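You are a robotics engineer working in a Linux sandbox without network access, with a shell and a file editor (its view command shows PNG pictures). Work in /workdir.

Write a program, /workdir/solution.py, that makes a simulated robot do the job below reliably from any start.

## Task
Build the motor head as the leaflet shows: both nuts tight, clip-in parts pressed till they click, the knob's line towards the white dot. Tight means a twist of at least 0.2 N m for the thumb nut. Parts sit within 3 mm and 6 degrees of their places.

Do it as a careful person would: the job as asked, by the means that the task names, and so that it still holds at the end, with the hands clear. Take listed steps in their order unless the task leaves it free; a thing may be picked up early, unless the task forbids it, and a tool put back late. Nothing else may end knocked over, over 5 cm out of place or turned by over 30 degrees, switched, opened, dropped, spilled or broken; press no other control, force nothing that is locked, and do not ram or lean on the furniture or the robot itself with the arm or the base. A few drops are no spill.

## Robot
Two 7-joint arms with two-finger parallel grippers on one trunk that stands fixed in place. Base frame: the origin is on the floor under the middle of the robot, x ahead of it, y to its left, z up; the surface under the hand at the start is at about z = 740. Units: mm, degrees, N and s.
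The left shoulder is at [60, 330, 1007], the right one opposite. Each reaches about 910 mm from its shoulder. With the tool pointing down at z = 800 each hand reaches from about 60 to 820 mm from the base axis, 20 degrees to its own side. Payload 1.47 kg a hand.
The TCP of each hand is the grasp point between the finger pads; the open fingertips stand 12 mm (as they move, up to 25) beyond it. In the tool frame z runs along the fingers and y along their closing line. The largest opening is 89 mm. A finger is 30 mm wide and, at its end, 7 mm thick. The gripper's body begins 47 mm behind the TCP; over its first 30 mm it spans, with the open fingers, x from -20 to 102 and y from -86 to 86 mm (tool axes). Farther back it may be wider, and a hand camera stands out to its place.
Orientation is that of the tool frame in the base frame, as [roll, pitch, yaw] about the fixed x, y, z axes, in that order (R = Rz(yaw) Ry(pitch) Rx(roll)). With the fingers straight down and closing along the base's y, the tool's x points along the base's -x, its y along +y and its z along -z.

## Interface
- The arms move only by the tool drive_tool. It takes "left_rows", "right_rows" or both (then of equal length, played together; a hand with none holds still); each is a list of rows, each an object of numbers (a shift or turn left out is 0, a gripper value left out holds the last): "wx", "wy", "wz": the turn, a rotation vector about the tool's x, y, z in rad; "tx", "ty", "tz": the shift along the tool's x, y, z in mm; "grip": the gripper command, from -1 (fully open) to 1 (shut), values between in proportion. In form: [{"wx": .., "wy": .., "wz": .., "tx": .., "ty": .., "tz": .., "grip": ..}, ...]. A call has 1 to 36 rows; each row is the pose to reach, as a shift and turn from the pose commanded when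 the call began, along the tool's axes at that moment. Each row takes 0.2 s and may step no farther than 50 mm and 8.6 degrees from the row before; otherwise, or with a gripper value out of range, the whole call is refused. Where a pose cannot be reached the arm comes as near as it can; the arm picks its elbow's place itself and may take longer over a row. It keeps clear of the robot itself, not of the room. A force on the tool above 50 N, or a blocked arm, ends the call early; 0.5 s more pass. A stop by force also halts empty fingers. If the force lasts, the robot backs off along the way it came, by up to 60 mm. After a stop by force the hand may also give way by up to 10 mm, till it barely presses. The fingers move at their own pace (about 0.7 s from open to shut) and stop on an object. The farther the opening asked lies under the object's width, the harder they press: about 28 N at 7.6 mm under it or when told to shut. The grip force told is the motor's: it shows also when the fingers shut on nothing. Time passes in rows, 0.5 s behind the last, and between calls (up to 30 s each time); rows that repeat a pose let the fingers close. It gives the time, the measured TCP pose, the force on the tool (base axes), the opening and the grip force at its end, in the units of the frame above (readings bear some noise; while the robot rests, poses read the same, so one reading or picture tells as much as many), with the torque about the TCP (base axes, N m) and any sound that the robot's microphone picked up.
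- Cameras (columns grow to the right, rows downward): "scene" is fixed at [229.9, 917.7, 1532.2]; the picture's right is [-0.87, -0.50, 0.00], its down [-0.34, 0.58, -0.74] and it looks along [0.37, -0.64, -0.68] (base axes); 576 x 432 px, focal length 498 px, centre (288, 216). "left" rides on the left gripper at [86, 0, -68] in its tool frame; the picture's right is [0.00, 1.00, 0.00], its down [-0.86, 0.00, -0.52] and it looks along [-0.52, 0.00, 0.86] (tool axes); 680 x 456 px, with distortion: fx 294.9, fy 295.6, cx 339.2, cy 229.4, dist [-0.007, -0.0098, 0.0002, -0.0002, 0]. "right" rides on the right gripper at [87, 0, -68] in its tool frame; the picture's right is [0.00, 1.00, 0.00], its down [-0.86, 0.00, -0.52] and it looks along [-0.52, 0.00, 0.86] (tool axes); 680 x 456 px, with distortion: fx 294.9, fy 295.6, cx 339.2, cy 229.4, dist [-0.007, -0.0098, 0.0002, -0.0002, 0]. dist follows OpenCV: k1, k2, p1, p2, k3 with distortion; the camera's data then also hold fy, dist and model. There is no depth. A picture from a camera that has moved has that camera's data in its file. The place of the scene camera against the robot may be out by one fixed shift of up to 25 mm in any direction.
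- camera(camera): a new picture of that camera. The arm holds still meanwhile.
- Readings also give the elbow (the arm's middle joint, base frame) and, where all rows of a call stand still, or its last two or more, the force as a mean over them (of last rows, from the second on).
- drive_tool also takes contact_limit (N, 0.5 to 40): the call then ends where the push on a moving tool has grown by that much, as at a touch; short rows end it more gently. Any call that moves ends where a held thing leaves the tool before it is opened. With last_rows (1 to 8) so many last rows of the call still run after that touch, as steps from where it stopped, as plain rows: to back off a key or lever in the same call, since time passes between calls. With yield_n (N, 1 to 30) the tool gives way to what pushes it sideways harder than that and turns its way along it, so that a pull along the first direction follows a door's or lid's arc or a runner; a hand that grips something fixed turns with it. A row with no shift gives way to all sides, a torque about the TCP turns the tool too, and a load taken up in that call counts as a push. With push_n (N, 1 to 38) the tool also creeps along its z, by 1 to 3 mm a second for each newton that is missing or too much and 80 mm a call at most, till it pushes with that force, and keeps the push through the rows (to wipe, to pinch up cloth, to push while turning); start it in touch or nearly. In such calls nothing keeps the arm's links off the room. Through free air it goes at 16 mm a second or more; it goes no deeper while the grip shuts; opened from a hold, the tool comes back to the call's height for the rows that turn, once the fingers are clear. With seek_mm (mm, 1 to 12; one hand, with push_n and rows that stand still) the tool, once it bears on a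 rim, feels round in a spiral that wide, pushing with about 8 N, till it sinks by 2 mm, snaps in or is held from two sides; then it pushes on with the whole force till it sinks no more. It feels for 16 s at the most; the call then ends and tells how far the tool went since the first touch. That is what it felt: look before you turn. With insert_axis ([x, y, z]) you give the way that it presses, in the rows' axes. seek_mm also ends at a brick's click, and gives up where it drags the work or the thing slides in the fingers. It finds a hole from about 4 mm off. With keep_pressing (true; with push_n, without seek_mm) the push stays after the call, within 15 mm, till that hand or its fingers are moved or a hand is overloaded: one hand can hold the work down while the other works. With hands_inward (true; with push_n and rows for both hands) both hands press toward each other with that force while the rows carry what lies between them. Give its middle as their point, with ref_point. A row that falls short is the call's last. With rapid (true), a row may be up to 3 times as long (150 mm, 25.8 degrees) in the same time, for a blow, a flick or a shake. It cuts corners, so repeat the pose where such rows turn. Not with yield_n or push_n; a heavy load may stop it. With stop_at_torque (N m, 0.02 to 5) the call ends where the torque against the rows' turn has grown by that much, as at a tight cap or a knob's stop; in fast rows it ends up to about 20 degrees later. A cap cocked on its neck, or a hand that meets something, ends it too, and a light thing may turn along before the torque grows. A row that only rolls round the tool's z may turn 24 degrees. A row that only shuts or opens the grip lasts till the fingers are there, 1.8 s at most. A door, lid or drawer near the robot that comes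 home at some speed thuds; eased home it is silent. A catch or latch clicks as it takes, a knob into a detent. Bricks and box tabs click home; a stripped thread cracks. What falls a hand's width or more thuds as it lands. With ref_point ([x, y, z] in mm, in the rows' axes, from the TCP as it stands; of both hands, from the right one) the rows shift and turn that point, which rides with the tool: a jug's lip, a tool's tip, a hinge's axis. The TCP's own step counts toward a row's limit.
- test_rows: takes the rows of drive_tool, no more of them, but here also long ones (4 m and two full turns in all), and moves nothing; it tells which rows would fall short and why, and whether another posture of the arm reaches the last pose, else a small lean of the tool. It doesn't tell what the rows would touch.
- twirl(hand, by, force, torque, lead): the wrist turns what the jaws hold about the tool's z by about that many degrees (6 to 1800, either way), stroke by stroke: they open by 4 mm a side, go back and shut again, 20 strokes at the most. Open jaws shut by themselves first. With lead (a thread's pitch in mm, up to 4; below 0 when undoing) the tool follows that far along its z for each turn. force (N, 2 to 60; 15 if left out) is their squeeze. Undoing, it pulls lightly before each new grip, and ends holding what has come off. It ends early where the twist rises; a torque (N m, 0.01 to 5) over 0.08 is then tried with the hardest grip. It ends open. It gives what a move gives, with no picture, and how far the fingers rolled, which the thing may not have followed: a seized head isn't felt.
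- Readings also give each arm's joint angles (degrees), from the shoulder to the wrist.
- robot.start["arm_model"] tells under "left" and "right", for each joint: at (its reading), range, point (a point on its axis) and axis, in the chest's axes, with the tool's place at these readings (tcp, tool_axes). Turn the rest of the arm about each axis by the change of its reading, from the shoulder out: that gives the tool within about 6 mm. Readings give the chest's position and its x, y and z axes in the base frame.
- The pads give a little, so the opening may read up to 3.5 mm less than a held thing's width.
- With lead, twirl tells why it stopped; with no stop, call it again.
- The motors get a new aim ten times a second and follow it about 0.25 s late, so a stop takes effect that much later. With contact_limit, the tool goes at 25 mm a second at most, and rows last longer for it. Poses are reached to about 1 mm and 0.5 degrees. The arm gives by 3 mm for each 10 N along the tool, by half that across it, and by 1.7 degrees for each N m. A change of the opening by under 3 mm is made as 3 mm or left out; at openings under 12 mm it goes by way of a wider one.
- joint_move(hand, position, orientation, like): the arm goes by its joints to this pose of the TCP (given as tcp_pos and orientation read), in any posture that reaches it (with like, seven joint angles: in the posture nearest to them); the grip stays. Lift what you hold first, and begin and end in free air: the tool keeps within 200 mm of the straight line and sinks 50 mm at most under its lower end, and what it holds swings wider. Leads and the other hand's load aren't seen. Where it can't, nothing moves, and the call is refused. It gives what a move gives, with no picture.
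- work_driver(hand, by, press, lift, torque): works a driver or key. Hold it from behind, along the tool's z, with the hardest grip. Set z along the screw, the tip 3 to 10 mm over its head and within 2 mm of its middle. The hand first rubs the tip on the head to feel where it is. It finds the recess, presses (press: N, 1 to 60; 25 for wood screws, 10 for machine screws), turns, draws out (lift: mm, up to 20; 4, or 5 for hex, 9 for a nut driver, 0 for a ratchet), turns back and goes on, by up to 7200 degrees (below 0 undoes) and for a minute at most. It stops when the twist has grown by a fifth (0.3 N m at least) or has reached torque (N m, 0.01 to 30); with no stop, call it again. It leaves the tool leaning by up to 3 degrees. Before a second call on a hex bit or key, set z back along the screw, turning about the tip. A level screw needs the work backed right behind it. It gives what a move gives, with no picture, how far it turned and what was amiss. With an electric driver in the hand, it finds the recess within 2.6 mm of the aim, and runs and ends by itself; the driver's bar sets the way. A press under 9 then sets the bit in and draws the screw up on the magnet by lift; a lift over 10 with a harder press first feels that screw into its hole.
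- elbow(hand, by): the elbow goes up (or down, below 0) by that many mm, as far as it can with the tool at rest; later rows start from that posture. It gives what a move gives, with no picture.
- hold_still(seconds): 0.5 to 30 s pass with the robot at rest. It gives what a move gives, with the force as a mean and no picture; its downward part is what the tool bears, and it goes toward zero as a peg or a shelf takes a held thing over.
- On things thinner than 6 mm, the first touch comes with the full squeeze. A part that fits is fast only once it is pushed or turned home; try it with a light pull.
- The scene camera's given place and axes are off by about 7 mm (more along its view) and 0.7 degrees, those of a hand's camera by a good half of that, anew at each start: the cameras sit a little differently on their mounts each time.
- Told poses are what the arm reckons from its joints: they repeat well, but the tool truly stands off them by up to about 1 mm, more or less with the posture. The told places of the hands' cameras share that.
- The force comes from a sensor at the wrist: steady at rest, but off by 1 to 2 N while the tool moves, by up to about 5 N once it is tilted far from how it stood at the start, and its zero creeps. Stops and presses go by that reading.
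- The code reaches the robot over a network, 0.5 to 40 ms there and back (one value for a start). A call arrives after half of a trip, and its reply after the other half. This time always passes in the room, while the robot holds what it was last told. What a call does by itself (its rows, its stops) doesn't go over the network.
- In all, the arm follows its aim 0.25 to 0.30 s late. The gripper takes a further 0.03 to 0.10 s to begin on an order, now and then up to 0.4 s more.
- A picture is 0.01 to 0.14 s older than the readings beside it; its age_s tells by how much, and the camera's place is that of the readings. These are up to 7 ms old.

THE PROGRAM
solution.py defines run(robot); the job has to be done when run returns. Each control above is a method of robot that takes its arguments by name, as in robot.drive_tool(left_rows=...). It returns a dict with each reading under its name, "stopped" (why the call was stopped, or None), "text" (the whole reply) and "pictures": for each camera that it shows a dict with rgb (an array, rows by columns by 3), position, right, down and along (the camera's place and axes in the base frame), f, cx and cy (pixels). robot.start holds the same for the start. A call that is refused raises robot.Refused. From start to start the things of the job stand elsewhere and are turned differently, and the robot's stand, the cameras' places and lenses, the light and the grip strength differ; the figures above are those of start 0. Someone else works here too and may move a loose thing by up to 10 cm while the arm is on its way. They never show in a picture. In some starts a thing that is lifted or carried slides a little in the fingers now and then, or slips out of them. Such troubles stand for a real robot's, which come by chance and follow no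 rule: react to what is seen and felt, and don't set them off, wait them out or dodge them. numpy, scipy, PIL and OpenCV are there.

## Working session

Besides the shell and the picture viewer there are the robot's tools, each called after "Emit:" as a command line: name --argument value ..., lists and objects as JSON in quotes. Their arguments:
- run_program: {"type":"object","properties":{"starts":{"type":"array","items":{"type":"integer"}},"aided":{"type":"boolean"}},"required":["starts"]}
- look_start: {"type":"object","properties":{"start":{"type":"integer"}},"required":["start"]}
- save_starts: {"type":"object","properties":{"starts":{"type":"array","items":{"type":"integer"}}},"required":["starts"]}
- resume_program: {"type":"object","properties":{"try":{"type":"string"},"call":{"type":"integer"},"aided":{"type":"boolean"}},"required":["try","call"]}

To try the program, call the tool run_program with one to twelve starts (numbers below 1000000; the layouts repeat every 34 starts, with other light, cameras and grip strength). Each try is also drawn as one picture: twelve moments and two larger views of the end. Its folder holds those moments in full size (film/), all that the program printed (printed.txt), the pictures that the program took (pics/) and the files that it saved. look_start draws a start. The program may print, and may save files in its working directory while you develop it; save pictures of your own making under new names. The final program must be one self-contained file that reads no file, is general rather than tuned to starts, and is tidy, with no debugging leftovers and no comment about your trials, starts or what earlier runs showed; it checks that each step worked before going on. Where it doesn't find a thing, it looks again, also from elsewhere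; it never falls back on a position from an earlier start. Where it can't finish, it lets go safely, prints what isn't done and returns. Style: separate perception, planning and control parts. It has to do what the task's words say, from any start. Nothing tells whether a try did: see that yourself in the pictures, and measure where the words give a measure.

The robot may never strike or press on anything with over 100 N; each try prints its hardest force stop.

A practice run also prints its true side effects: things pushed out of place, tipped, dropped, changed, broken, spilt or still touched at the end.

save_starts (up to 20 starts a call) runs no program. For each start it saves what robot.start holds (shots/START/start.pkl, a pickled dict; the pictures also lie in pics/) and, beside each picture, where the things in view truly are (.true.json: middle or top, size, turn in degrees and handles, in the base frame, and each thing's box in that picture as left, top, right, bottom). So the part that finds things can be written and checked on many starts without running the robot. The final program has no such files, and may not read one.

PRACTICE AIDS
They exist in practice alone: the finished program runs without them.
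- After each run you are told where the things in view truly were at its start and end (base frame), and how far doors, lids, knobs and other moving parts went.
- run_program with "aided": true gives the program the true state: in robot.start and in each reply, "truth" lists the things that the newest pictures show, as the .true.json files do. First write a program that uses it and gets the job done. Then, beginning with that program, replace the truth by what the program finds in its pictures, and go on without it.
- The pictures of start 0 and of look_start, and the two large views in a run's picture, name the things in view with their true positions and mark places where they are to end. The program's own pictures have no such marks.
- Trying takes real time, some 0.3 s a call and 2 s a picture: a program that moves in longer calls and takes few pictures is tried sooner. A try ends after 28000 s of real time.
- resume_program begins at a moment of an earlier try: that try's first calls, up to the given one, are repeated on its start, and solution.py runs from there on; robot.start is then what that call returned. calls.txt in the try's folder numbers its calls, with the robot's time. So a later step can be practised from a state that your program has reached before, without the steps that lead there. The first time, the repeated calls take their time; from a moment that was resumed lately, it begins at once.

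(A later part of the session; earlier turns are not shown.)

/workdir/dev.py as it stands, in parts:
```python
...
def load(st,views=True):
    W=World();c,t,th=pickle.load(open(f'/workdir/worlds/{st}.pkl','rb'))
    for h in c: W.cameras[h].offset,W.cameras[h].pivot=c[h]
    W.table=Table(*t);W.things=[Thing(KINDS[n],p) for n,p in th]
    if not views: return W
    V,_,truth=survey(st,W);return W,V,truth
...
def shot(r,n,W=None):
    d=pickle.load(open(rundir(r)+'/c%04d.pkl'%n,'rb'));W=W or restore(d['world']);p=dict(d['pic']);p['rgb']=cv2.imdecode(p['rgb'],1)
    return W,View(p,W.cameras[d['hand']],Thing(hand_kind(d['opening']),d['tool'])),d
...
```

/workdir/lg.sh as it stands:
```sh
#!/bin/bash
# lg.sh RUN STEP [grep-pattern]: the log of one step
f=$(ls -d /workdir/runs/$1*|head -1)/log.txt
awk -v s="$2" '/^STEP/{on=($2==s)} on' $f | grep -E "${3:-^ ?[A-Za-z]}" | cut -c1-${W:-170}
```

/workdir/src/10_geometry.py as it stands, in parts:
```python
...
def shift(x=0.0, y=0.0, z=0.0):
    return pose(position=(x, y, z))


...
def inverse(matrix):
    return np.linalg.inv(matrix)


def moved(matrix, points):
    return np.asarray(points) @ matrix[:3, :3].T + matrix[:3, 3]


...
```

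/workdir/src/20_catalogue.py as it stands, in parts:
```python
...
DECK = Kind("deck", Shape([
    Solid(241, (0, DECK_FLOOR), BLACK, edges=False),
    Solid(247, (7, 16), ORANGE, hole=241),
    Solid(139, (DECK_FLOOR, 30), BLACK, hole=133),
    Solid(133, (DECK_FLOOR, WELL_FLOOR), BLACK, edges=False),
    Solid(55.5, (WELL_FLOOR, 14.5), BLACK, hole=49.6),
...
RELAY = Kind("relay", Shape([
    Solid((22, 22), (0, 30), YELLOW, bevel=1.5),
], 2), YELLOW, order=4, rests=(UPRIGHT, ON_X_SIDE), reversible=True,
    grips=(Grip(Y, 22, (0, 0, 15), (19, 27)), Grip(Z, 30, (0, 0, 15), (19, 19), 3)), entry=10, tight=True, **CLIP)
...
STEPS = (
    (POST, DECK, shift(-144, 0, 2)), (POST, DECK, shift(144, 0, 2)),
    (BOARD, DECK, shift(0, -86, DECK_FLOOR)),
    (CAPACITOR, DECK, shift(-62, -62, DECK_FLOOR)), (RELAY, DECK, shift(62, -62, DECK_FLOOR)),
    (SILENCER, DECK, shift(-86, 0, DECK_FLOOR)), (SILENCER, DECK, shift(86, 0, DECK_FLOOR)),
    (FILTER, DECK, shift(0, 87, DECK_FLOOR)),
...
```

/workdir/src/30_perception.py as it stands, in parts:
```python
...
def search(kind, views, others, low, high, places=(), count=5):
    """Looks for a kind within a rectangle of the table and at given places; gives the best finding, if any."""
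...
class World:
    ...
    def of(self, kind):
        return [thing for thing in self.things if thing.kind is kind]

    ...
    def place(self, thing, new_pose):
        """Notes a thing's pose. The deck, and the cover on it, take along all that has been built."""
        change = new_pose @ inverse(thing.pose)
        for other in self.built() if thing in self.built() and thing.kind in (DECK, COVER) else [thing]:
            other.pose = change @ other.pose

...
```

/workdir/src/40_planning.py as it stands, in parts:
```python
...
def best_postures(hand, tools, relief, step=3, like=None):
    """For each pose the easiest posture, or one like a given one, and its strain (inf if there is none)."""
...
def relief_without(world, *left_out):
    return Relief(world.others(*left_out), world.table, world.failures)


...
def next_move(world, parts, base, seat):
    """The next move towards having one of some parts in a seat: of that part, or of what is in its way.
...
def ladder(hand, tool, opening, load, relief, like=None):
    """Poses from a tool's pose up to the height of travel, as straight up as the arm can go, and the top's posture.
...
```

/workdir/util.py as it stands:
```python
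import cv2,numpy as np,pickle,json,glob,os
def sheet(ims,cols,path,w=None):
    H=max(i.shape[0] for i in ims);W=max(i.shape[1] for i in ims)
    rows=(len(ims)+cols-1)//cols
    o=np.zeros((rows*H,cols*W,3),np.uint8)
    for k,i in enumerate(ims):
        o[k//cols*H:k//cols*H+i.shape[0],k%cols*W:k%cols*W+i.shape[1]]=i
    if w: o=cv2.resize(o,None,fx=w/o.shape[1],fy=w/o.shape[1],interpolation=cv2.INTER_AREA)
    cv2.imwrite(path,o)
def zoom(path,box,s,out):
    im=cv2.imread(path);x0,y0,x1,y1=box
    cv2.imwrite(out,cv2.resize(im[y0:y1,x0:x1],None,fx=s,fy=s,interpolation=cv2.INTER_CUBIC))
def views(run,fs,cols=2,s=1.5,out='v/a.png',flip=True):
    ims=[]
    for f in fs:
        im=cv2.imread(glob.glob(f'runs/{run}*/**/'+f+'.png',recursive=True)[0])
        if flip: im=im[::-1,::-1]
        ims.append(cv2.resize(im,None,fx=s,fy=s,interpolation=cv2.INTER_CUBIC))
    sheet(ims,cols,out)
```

```bash
cd /workdir && ./py - <<'E'
import glob,re,collections
R=collections.defaultdict(list)
for d in sorted(glob.glob('runs/03[123]*')):
    n=0;k=None
    for l in open(d+'/log.txt'):
        if l.startswith('TRANSFER'): n=0
        m=re.match(r' peck (.*) aim.*gap (\S+)',l)
        if m: n+=1;k=m[1];gap=float(m[2])
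        if l.startswith(' lowered'): R[k].append((n,round(float(l.split()[-1]),1),gap));n=0
        if l.startswith('SETBACK') and n: R[k].append((-n,0,0));n=0
for k,v in R.items():
    print(k,len(v),'pecks>1:',sorted(a for a,_,_ in v if a!=1),'| low>3 (gap):',sorted((b,g) for _,b,g in v if b>3)[-7:])
E
grep -h "hold cover" runs/03[01]*/log.txt | awk '{printf "%s ", $5}'; echo; W=200 ./lg.sh 033_start52 4 | head -30
```

```text
cord post 36 pecks>1: [3, 3, 3, 3, 3, 3, 3, 3, 4, 4, 4, 4, 4, 4, 6, 10] | low>3 (gap): [(3.5, 0.0), (4.7, 0.0), (9.5, 0.0)]
speed board 18 pecks>1: [-22, 3, 5, 5, 5, 6, 8, 9] | low>3 (gap): []
capacitor 21 pecks>1: [] | low>3 (gap): [(5.7, 0.0), (5.7, 0.5), (5.8, 0.0), (5.8, 0.0), (5.8, 7.0), (6.0, 0.3), (6.8, 6.8)]
relay 23 pecks>1: [3, 3, 3, 4, 4, 6, 8] | low>3 (gap): [(4.9, 0.0), (4.9, 0.0), (4.9, 0.0), (4.9, 0.0), (5.0, 0.0), (5.2, 0.0), (5.3, 0.0)]
silencer 32 pecks>1: [-22, 2, 2, 3, 4, 4, 16] | low>3 (gap): []
exhaust filter 16 pecks>1: [-22, 3, 3, 3, 4, 4, 4, 4, 4, 4, 5, 6] | low>3 (gap): [(10.0, 0.2), (10.1, 6.3), (10.1, 7.3), (10.2, 0.0), (10.3, 6.2), (10.5, 7.2), (13.6, 9.6)]
gasket 16 pecks>1: [4] | low>3 (gap): [(4.1, 3.3)]
motor 15 pecks>1: [] | low>3 (gap): [(4.9, 0.8), (7.2, 7.4)]
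motor mount 20 pecks>1: [-3, 2, 3, 4, 4, 6, 10, 10, 10, 12, 13, 20, 22] | low>3 (gap): [(3.1, 0.0), (3.2, 0.0), (4.1, 0.0), (5.1, 0.0), (5.5, 0.0), (7.1, 0.0)]
cover 19 pecks>1: [-22, -22, -22, -22, 3, 4, 6, 7, 15] | low>3 (gap): []
thumb nut 30 pecks>1: [2, 2, 2, 3, 3, 3, 3, 3, 4, 4, 5, 14] | low>3 (gap): [(6.0, 0.0), (6.1, 0.0), (6.1, 0.0), (6.2, 0.0), (6.2, 0.0), (6.2, 0.0), (6.2, 0.0)]
pilot lens 18 pecks>1: [4, 4] | low>3 (gap): [(3.1, 2.8), (3.1, 3.0), (3.2, 3.3), (3.3, 2.8), (3.5, 3.0), (6.1, 5.7)]
rocker 16 pecks>1: [2, 2, 3, 4, 4, 4, 5, 5, 6, 6, 6, 14] | low>3 (gap): [(4.0, 4.0), (4.1, 0.0), (4.3, 4.0), (5.2, 0.0), (5.6, 5.4), (6.2, 5.5), (9.5, 4.0)]
knob 15 pecks>1: [2, 3] | low>3 (gap): []
air filter pad 12 pecks>1: [] | low>3 (gap): [(7.7, 7.4), (7.8, 7.6), (7.9, 7.6), (8.1, 7.7), (8.1, 7.8), (8.4, 7.7), (8.5, 8.0)]
vent cap 14 pecks>1: [2, 3, 3, 3, 5, 6, 6] | low>3 (gap): [(5.6, 0.0)]
handle 14 pecks>1: [2, 4, 5] | low>3 (gap): []
s0.83 s0.82 s0.88 s0.90 s0.58 s0.57 s0.49 s0.49 s0.57 s0.56 s0.58 s0.57 s0.51 s0.50 s0.58 s0.55 s0.57 s0.58 s0.58 s0.57 s0.58 s0.57 s0.58 s0.57 s0.50 s0.48 s0.49 s0.50 s0.89 s0.87 s0.90 s0.89 s0.84 s0.85 s0.87 s0.85 s0.81 s0.85 s0.86 s0.86 
STEP 4 relay call 270 sim 579 cpu 130
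 plan relay 42.35
TRANSFER relay [817.26 217.45 751.  ] lean 90 left tilt 30>30 w30 to table [532.01 442.5  751.  ]
 track relay q5.2 s0.79 d[-0.54  0.07  0.  ] r[ 0.   -0.    0.03] i052_relay
 track relay q5.3 s0.65 d[ 0.62 -0.39  0.  ] r[ 0.   -0.   -0.05] i053_relay
 set down 0.1
 plan relay 24.96
TRANSFER relay [545. 450. 751.] lean 90 left tilt 30>60 w22 to table [545. 450. 740.]
 track relay q6.1 s0.82 d[-0.05  0.59  0.  ] r[0.   0.   0.14] i054_relay
 track relay q6.2 s0.77 d[-0.55 -1.    0.  ] r[0.   0.   0.65] i055_relay
 set down -0.77
TRANSFER relay [545. 450. 755.] lean 0 left tilt 15>15 w22 to deck
 track relay q6.0 s0.93 d[-0.57  0.23  0.  ] r[ 0.    0.   -0.63] i056_relay
 track relay q6.2 s0.77 d[-0.13  0.4   0.  ] r[-0.    0.    0.14] i057_relay
 track deck q3.9 s0.77 d[-0.13 -0.45  0.  ] r[ 0.    0.   -0.03] i058_deck
 hand relay q6.3 s0.86 d[ 1.32 -0.18  1.09] r[-0.01  2.46  0.01]; q6.3 s0.86 d[ 1.35 -0.22  1.11] r[-0.01  2.67  0.02]; i059_hand
 hold relay change 0.78 s0.86 q6.3 dw0.0
 HELD relay true-model in tool [ 1.1 -0.2  1.8] tilt 179/0 yaw 90.0/-90.0
 track deck q4.0 s0.68 d[ 0.01 -0.33 -0.  ] r[0.   0.   0.08] i060_deck
 hand relay q6.5 s0.86 d[1.31 0.04 1.08] r[-0.01  2.67  0.01]; q6.5 s0.86 d[1.3  0.05 1.07] r[-0.01  2.74  0.  ]; i061_hand
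 hold relay change 0.72 s0.86 q6.5 dw0.0
 HELD relay true-model in tool [ 0.8 -0.3  1.8] tilt 179/0 yaw 90.0/-90.0
 peck relay aim [0. 0.] at [ 0.84 -0.81 11.5 ] gap 0.0
 peck relay aim [-0.75  0.5 ] at [-0.26 -0.11 12.1 ] gap 0.0
 peck relay aim [1. 1.] at [1.44 0.49 2.7 ] gap 0.0
 lowered relay 2.3
 felt relay 0.38 False
 felt relay 0.18 False
 felt relay 0.18 False
SETBACK the relay is upside down call 379
```

```bash
cd /workdir && ./py - <<'E'
import glob,re,collections
for d in sorted(glob.glob('runs/03[123]*')):
    P=[];out=[]
    for l in open(d+'/log.txt'):
        if l.startswith('STEP'): on=l.split()[1]=='10'
        if not locals().get('on'): continue
        if l.startswith('TRANSFER'): P=[];out.append('T'+re.search(r'tilt (\S+)',l)[1])
        m=re.match(r' peck (.*) aim \[(.*)\] at \[(.*)\]',l)
        if m: P.append([float(x) for x in m[3].split()])
        if l.startswith(' HELD') and not P: h=re.search(r'\[.*\]',l)[0].replace('  ',' ')
        if l.startswith(' lowered'): out.append('held%s n%d h[%s] in(%.1f %.1f) low%s'%(h,len(P),' '.join('%.0f'%p[2] for p in P),*P[-1][:2],l.split()[-1]))
        if l.startswith(' felt'): out.append('f'+l.split()[-2])
        if l.startswith('SETBACK'): out.append('<'+l[22:50].strip()+'>')
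    if out: print(d[6:8],d[-2:],' '.join(out)[:330])
E
W=200 ./lg.sh 033_start52 4 "TRANSFER|SETB|set down|DIFF|refind|heard" | tail -14
```

```text
31 43 T30>30 held[ 0.1 0.1 -0.6] n4 h[12 11 11 4] in(0.2 -0.6) low-1.3 f0.49
31 47 T30>30 held[ 1.2 -0. -0. ] n10 h[10 11 10 10 10 10 9 10 12 8] in(0.9 -0.9) low3.1 f13.49 <t isn't seated call 753> T3>15 T0>0 held[-0.4 -0.1 0.5] n1 h[0] in(-0.0 0.2) low0.5 f0.79
31 60 T0>0 held[-1.3 0.9 -0.6] n6 h[11 11 10 11 11 6] in(-0.8 0.4) low4.1 f-0.21
31 66 T15>15 held[-0.8 -0.9 0.4] n1 h[2] in(0.5 0.1) low0.2 f0.59
31 67 T0>0 held[-1.  0.5 -0.4] n1 h[0] in(-0.1 -0.5) low0.2 f0.49
32 40 T30>30 <t slipped out of the fingers> f0.89
32 41 T45>45 held[1. 0.1 0.7] n1 h[5] in(-0.0 0.0) low-4.0 f0.89
32 43 T30>30 held[ 0.4 0.7 -0.2] n3 h[11 12 1] in(-0.6 -0.3) low0.7 f0.39
32 46 T15>15 held[-0.3 0.2 -0.2] n1 h[0] in(0.3 -0.1) low0.5 f0.59
32 48 T30>30 held[-0.3 0.1 -0.7] n13 h[12 12 11 10 10 11 10 10 10 10 10 10 8] in(-2.2 -0.3) low7.1 f13.69 <t isn't seated call 725> T4>4 T0>0 held[-0.7 0.1 -0.2] n2 h[12 0] in(-0.4 -0.7) low0.1 f0.89
32 49 T30>30 held[ 0.4 0. -0.3] n1 h[-0] in(0.2 -0.2) low-0.3 f0.79
33 35 T15>15 held[ 0.6 -0.1 0.1] n10 h[12 12 11 11 11 11 10 10 9 7] in(-0.9 -0.7) low1.9 f0.99
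33 37 T30>30 held[ 0.1 0.4 -0.2] n22 h[12 12 13 11 11 12 11 11 10 10 11 11 11 11 11 10 10 10 10 10 10 8] in(-2.3 -0.2) low5.1 f14.69 <t isn't seated call 676> T4>4 T0>0 held[-0.4 0.2 -0.1] n12 h[12 13 13 12 12 11 11 11 10 11 10 1] in(1.3 -0.2) low-1.9 f0.59
33 53 T15>15 held[ 0.2 -0.1 -0.1] n4 h[10 11 10 -0] in(0.5 0.8) low-0.5 f0.59
33 56 T15>15 held[-0.2 -0.5 0.8] n10 h[13 12 11 11 11 10 9 10 9 8] in(0.2 -0.3) low3.2 f13.29 <t isn't seated call 688> T1>1 T0>0 held[0.1 0.1 0.2] n20 h[12 12 12 13 13 12 12 12 12 13 13 12 12 11 12 10 9 9 9 8] in(2.6 -0.2) low5.5 f13.39 <t isn't seated call 792> T5>5 T0>0 held[-1.2 -0.3 -0.8] n1 h[0] in(-0.1 -0.2) low0.4 f0.79
 DIFF relay [269. 272.  11.] in deck [   8. -387. -744.] yaw -177.0 tilt 90.0 model off [148.4 650.2 741.4]
 refind relay q0.7 s0.24 [341.68 974.79 751.  ] lean 90 i331_refind
 refind relay q0.8 s0.45 [537.88 456.3  833.15] lean 17 i358_refind
 refind relay q0.9 s0.15 [630.17 561.2  929.19] lean 30 i362_refind
 refind motor q4.0 s0.76 [747.97  22.58 796.25] lean 0 i372_refind
 refind relay q-0.7 s0.45 [868.39 194.5  880.38] lean 121 i373_refind
 refind relay q1.0 s0.18 [389.09 215.19 751.  ] lean 90 i382_refind
SETBACK the relay wasn't found call 788
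 refind relay q2.6 s0.42 [414.34 745.7  751.3 ] lean 147 i392_refind
TRANSFER relay [497.05 971.6  750.32] lean 79 left tilt 64>15 w22 to deck
SETBACK the relay isn't where it was call 833
 refind relay q3.2 s0.54 [377.75 946.14 930.44] lean 85 i413_refind
TRANSFER relay [377.75 946.14 930.44] lean 85 left tilt 70>15 w22 to deck
SETBACK the relay isn't where it was call 844
```

```bash
cd /workdir && W=190 ./lg.sh 033_start52 4 "TRANSFER|SETB|set down|heard" | sed -n 6,22p; grep -n "can't come down" runs/033_start52/log.txt | head -2; sed -n 95,229p src/40_planning.py
```

```text
SETBACK the relay is upside down call 379
TRANSFER relay [593.18 217.64 763.  ] lean 180 left tilt 15>75 w22 to table [495. 625. 751.]
SETBACK the left arm can't come down there call 399
  #405 858s l drive 2r grip=0.39  p[474.1 484.6 897.4] F[0.3 0.1 0.2] w26.7  heard: thud
SETBACK the relay slipped out of the fingers call 405
SETBACK the relay wasn't found call 477
SETBACK the relay wasn't found call 543
TRANSFER relay [498.81 968.04 750.91] lean 103 left tilt 34>45 w22 to table [517.5  647.01 751.  ]
SETBACK the relay has been moved call 582
TRANSFER relay [496.54 970.03 754.34] lean 19 left tilt 46>60 w22 to table [545. 450. 740.]
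SETBACK the relay has been moved call 621
TRANSFER relay [498.38 968.74 753.47] lean 88 left tilt 35>30 w22 to table [512.99 687.5  751.  ]
SETBACK the relay isn't where it was call 660
TRANSFER relay [417.45 922.22 752.45] lean 23 left tilt 37>15 w22 to deck
SETBACK the relay isn't where it was call 724
SETBACK the relay wasn't found call 788
TRANSFER relay [497.05 971.6  750.32] lean 79 left tilt 64>15 w22 to deck
540:SETBACK the left arm can't come down there call 399
    order = np.flatnonzero(fit)[np.argsort(-rank[fit])]
    chosen, strains = np.zeros((len(tools), 7)), np.full(len(tools), np.inf)
    chosen[owner[order]], strains[owner[order]] = joints[order], strain[order]
    return chosen, strains + 2 * failures_near(hand, tools, relief.failures) ** 2


def failures_near(hand, tools, failures):
    """For each pose, how many of some (hand, pose) that have led to a setback are much like it."""
    counts = np.zeros(len(tools))
    for tool in (tool for other, tool in failures if other == hand):
        near = np.linalg.norm(tools[:, :3, 3] - tool[:3, 3], axis=1) < 55
        counts += near & ((tools[:, :3, :3] * tool[:3, :3]).sum((1, 2)) > 1 + 2 * np.cos(np.radians(25)))
    return counts


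def posture_for(hand, tool, relief, like=None):
    joints, strains = best_postures(hand, tool[None], relief, 1, like)
    return joints[0] if np.isfinite(strains[0]) else None


# ---- Room for the hand ----

class Relief:
    """The height of the table and of some things on it, for each square mm, and the poses that have failed there.

    Between the table and the robot's stand, which is as high, there is room below."""

    CORNER, SIZE, COARSE, STAND_FRONT = np.array([100, -750]), (1100, 1800), 4, 205

    def __init__(self, things, table, failures=()):
        self.heights, self.widened, self.failures = np.full(self.SIZE, TABLE_TOP, np.float32), {}, failures
        if table is not None:
            self.heights[self.STAND_FRONT - self.CORNER[0]:int(table.low[0] - self.CORNER[0]) - 10] -= 60
        for thing in things:
            back = inverse(thing.pose)
            ray = np.where(np.abs(back[:3, 2]) < 1e-9, 1e-9, -back[:3, 2])
            for solid in thing.kind.shape.bulk:
                hull = moved(thing.pose, solid.hull_points())[:, :2] - self.CORNER
                low, high = (np.clip(p, 0, self.SIZE).astype(int) for p in (hull.min(0) - 1, hull.max(0) + 2))
                if (high > low).all():
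                    starts = ground_grid(low + self.CORNER, high + self.CORNER - 1, 1, 1500.0)
                    flat = moved(back, starts.reshape(-1, 3))
                    tops = 1500 - solid.hit(flat, np.broadcast_to(ray, flat.shape)).reshape(starts.shape[:2])
                    window = self.heights[low[0]:high[0], low[1]:high[1]]
                    np.maximum(window, tops, out=window)
        self.level = 25 + max([TABLE_TOP + DECK.shape.high[2]] + [
            moved(t.pose, t.kind.shape.hull)[:, 2].max() for t in things if t.kind is not LEAFLET])

    def lift(self, points, margin):
        """How much higher sets of points would have to be to clear all that lies within a margin around them."""
        cell = 1 if margin < 8 else self.COARSE
        if margin not in self.widened:
            steps = np.arange(-(margin // cell), margin // cell + 1)
            disc = (np.hypot(*np.meshgrid(steps, steps)) <= margin / cell + 0.3).astype(np.uint8)
            blocks = cv2.dilate(self.heights, np.ones((cell, cell), np.uint8))[::cell, ::cell]
            self.widened[margin] = cv2.dilate(blocks, disc)
        heights = self.widened[margin]
        i, j = (np.clip((points[..., k] - self.CORNER[k]) / cell + 0.5, 0, heights.shape[k] - 1).astype(np.int32)
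                for k in (0, 1))
        return (heights[i, j] - points[..., 2]).max(-1)


def relief_without(world, *left_out):
    return Relief(world.others(*left_out), world.table, world.failures)


@functools.lru_cache(maxsize=None)
def hand_points(opening):
    """Points on the fingers' edges, and more sparsely on the rest of the hand, in the tool frame."""
    solids = hand_kind(round(opening)).shape.solids
    fingers = [s for s in solids if s.half[1] < 6.5]
    rest = [s for s in solids if s not in fingers]
    tips = np.vstack([np.r_[s.hull_points(), s.edge_samples(4)[:, :3]] for s in fingers])
    body = np.vstack([np.r_[s.edge_samples(16)[:, :3], s.surface_samples(18)[0], s.hull_points()[::3 if s.round else 1]]
                      for s in rest])
    return tips.astype(np.float32), body.astype(np.float32)


def underside(points, cell):
    """The lowest of the points over each square of a grid."""
    points = points[np.argsort(points[:, 2])]
    return points[np.unique(np.floor(points[:, :2] / cell) @ (1, 4096), return_index=True)[1]]


def hand_lift(relief, rotation, positions, openings, margin):
    """How much higher a hand at each of some positions would have to be, to keep a margin from what is around."""
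    tips, body = (np.vstack(sets) @ rotation.T.astype(np.float32) for sets in zip(*map(hand_points, openings)))
    positions = np.asarray(positions, np.float32)[..., None, :]
    return np.maximum(relief.lift(positions + underside(tips, 1.5), margin),
                      relief.lift(positions + underside(body, 7), 4 + 2 * margin) + 2 * margin)


def lowest_point(tool, opening, load):
    """The height of the lowest point of a hand and of its load (points in the tool frame)."""
    return moved(tool, np.vstack([*hand_points(opening), load]))[:, 2].min()


# ---- Grasps ----

PAD_HALF_WIDTH, PAD_LENGTH = 15.0, 36.0
TIGHT, ROOMY = 2, 5       # margins about the fingers


@dataclass(eq=False)
class Grasps:
    """Grasps of one kind with the same turn of the tool against the part: the tool's positions, and their costs."""
    grip: Grip
    rotation: np.ndarray
    positions: np.ndarray
    costs: np.ndarray


def pad_places(grip, pitch):
    """Where the patch's middle may lie in the tool's x and z so that the pads hold well, and at what cost."""
    step = np.clip(np.hypot(*grip.patch) / 10, 1.5, 4)
    patch = np.array([(a, b) for a in spread(grip.patch[0] / 2, step) for b in spread(grip.patch[1] / 2, step / 2)])
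    cosine, sine = np.cos(np.radians(pitch)), np.sin(np.radians(pitch))
    on_pad = patch @ np.array([[cosine, sine], [sine, -cosine]])
    tip, span = fingertip(grip.width), np.abs(on_pad).max(0)
    across = np.arange(0, PAD_HALF_WIDTH + span[0], 2 * step) if pitch % 180 or grip.axis is Z else np.array([0.0, 8.0])
    depths = np.arange(tip - 22, tip + span[1], step / (1 if pitch % 180 else 2))
    places = np.array([(x, z) for x in np.r_[across, -across[1:]] for z in depths])
    spots = places[:, None] + on_pad
    inset = np.minimum(np.minimum(PAD_HALF_WIDTH - np.abs(spots[..., 0]), tip - spots[..., 1]),
                       spots[..., 1] - tip + PAD_LENGTH)
    held = np.clip(inset, 0, 1)
    weights = held / np.maximum(held.sum(1, keepdims=True), 1e-9)
    middle = weights @ patch
    extent = np.sqrt(12 * np.maximum(weights @ dot(patch, patch) - dot(middle, middle), 0))
    wanted, deepest = min(np.sqrt(12 * patch.var(0).sum()), 22), inset.max(1)
    costs = (12 * np.maximum(1 - extent / wanted, 0) + np.maximum(7 - deepest, 0) + 0.25 * np.abs(middle[:, 0])
             + 0.05 * np.abs(weights[:, None] @ spots)[:, 0, 0] + grip.penalty)
    good = (extent > min(4, 0.8 * wanted)) & (deepest > 3.4)
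    return places[good], costs[good]
```

```bash
cd /workdir && sed -n 520,548p runs/033_start52/log.txt | cut -c1-170; ./py - <<'E'
from dev import *
fs=sorted(glob.glob('runs/033_start52/c03*.pkl'));print(fs[-1])
W,v,d=shot('033_start52',int(fs[-1][-8:-4]));print(W.table)
part=W.of(RELAY)[0];deck=W.of(DECK)[0]
import pickle
st=pickle.load(open(glob.glob('shots/*/start.pkl')[0],'rb'))
m=next_move(W,[part],deck,STEPS[4][2]);tool=m.place@inverse(part.pose)@m.take
print(m.hand,m.place[:3,3],tool)
rel=relief_without(W,part);load=moved(inverse(m.take)@part.pose,RELAY.shape.hull)
r,j=ladder(m.hand,tool,22,load,rel);print([x[:3,3] for x in r],j)
for up in (0,45,90,135,180): print(up,best_postures(m.hand,(shift(z=up)@tool)[None],rel))
E
sed -n 60,95p src/40_planning.py
```

```text
 track thumb nut q5.3 s0.90 d[-0.12 -0.63  0.  ] r[0. 0. 0.] i069_thumb_nut
 track rocker q3.9 s0.68 d[-0.15 -0.6   0.  ] r[ 0.   0.  -1.1] i070_rocker
 track pilot lens q5.3 s0.90 d[-0.31 -0.6   0.  ] r[ 0.   -0.    0.21] i071_pilot_lens
 refind relay q6.0 s0.78 [593.49 217.83 763.  ] lean 0 i072_refind
 known 15489.98 0.8 15283.58
 plan relay 83.18
TRANSFER relay [593.18 217.64 763.  ] lean 180 left tilt 15>75 w22 to table [495. 625. 751.]
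  #389 830s l joint dq0 p[593.4 202.6 936.7] F[-0.5  0.1  0.2] w88.8  
  #390 camera
 track relay q5.9 s0.91 d[0.37 0.44 0.  ] r[-0.    0.   -0.97] i073_relay
  #391 836s l drive 24r tx=26.43 ty=-0.12 tz=100.33 wx=0.00 wz=0.02 contact_limit=6 p[593.3 203.  833. ] F[-0.2 -0.2 -0.4] w88.8  
  #392 camera
 track relay q6.1 s0.76 d[ 0.11 -0.12  0.  ] r[-0.   -0.    0.99] i074_relay
  #393 837s l drive 2r grip=0.28  p[593.3 202.9 833.1] F[-0.1 -0.2 -0.3] w32.0  
  #394 838s l drive 2r tx=0.12 ty=-0.37 tz=-0.03 wx=-0.00 wz=-0.02  p[594.  203.5 833. ] F[ 0.  -0.1 -0.1] w32.0  
  #395 841s l drive 9r tx=9.32 tz=34.77 contact_limit=5 p[594.  203.  796.8] F[-0.1 -0.4 -0.4] w32.0  
  #396 842s l drive 5r tx=1.04 tz=3.86 contact_limit=5 p[594.3 202.8 793.1] F[-0.2 -0.1 -0.3] w32.0  
  #397 843s l drive 2r grip=1.00  p[594.4 202.8 793.2] F[-0.1  0.1 -0.3] w22.1  
  #398 845s l drive 5r tx=-5.18 tz=-19.32  p[593.7 203.6 812.9] F[ 0.2  0.  -0.6] w22.1  
  #399 847s l drive 9r tx=-40.17 ty=0.01 tz=-148.07  p[593.8 203.8 966.4] F[ 0.2 -0.8 -0.3] w22.1  
SETBACK the left arm can't come down there call 399
  #401 849s l drive 4r tx=-3.88 ty=0.05 tz=-14.49  p[593.8 204.  981.3] F[ 0.2 -0.3 -0.1] w22.1  
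  #402 852s l joint dq3 p[ 540.   344.6 1041.2] F[-0.2 -0.1 -0.5] w22.1  
  #403 854s l joint dq3 p[473.5 484.8 960.5] F[ 0.1 -0.6 -0.9] w22.1  
  #404 857s l drive 32r tx=-145.10 tz=38.88 contact_limit=6 p[474.  484.5 897.3] F[0.3 0.  0. ] w0.0 STOP stopped in row 14 (left hand): the held thing left the tool; the
  #405 858s l drive 2r grip=0.39  p[474.1 484.6 897.4] F[0.3 0.1 0.2] w26.7  heard: thud
SETBACK the relay slipped out of the fingers call 405
 TRUE relay [268. 268.  13.] in deck [  12. -388. -742.] yaw -173.0 tilt 90.0 model off None
  #407 860s l drive 4r tx=14.50 ty=-0.03 tz=-3.86  p[474.1 484.9 912.1] F[ 0.5  0.  -0.7] w26.7  
runs/033_start52/c0392.pkl
Table(low=array([ 425., -396.]), high=array([1184.,  954.]))
left [495. 625. 751.] [[  0.26  -0.     0.97 480.18]
 [  0.    -1.    -0.   625.  ]
 [  0.97   0.    -0.26 765.83]
 [  0.     0.     0.     1.  ]]
[array([480.18, 625.  , 765.83]), array([480.18, 625.  , 804.73]), array([480.18, 625.  , 843.64]), array([480.18, 625.  , 882.55]), array([480.18, 625.  , 921.46]), array([480.18, 625.  , 960.37])] None
0 (array([[-121.21,   75.98,   66.48,  128.5 ,  109.55,   12.91,  159.  ]]), array([16.3]))
45 (array([[-91.75,  58.  ,  28.47, 131.98, -67.76, -54.28, -15.  ]]), array([5.41]))
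90 (array([[-86.38,  46.94,  24.22, 134.67, -67.07, -58.41,  -6.  ]]), array([4.74]))
135 (array([[-83.24,  37.23,  21.37, 136.26, -68.04, -60.  ,   3.  ]]), array([4.53]))
180 (array([[  36.51,   12.32,  -90.3 ,  144.15,  116.73,   66.12, -141.  ]]), array([4.16]))
    for wrist_way in (1, -1):
        q6 = np.arctan2(-seen[:, 0], seen[:, 2]) + wrist_way * np.arccos(flex)
        axes = last @ spins("y", -q6)
        local = np.einsum("nji,nj->ni", axes, reach)
        q5 = np.arctan2(span[:, 1], span[:, 0]) - np.arctan2(local[:, 1], local[:, 0])
        axes = axes @ spins("z", -q5) @ spins("y", -q4)
        for s in (1, -1):
            q = np.stack([np.arctan2(s * axes[:, 1, 2], s * axes[:, 0, 2]), s * np.arccos(np.clip(axes[:, 2, 2], -1, 1)),
                          np.arctan2(s * axes[:, 2, 1], -s * axes[:, 2, 0]), q4, q5, q6, q7], 1)
            joints = (np.degrees(q) * joint_signs(hand) + 180) % 360 - 180
            ways.append((owner, joints, SHOULDER[hand] + axes @ UPPER_ARM, SHOULDER[hand] + reach))
    return [np.concatenate(column) for column in zip(*ways)]


def forearm_lift(relief, elbows, wrists):
    """How much higher forearms would have to be to clear what is on the table."""
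    points = wrists[..., None, :] + np.linspace(0, 1, 7)[:, None] * (elbows - wrists)[..., None, :]
    return relief.lift(points - ARM_RADIUS * Z, ARM_RADIUS)


def best_postures(hand, tools, relief, step=3, like=None):
    """For each pose the easiest posture, or one like a given one, and its strain (inf if there is none)."""
    owner, joints, elbows, wrists = postures(hand, tools, step)
    room = np.minimum(joints - JOINT_RANGE[:, 0], JOINT_RANGE[:, 1] - joints)
    arm, reach = unit(wrists - SHOULDER[hand]), np.linalg.norm(wrists - SHOULDER[hand], axis=1)
    elbow_side = elbows - SHOULDER[hand] - dot(elbows - SHOULDER[hand], arm)[:, None] * arm
    swivel = np.degrees(np.arccos(np.clip(dot(unit(elbow_side), unit(Z - arm[:, 2:] * arm)), -1, 1)))
    own_column, other_column = (np.linalg.norm((wrists - SHOULDER[hand] * (1, s, 1))[:, :2], axis=1) for s in (1, -1))
    strain = ((np.maximum(40 - room, 0) ** 2).sum(1) / 100 + (swivel / 25) ** 2 + np.abs(joints[:, 2:5:2]).sum(1) / 60
              + np.maximum(260 - own_column, 0) / 20 + np.maximum(320 - other_column, 0) / 15
              + np.maximum(reach - 600, 0) / 15 + np.clip(15 - joints[:, 5], 0, 20) / 8)
    fit = ((room.min(1) > 12) & (swivel < 70) & (own_column > 150) & (other_column > 250)
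           & (np.abs(joints[:, 2:5:2]).max(1) < 125))
    fit[fit] = forearm_lift(relief, elbows[fit], wrists[fit]) < -5
    rank = strain if like is None else strain + np.abs(joints - like).sum(1) / 8
    order = np.flatnonzero(fit)[np.argsort(-rank[fit])]
```

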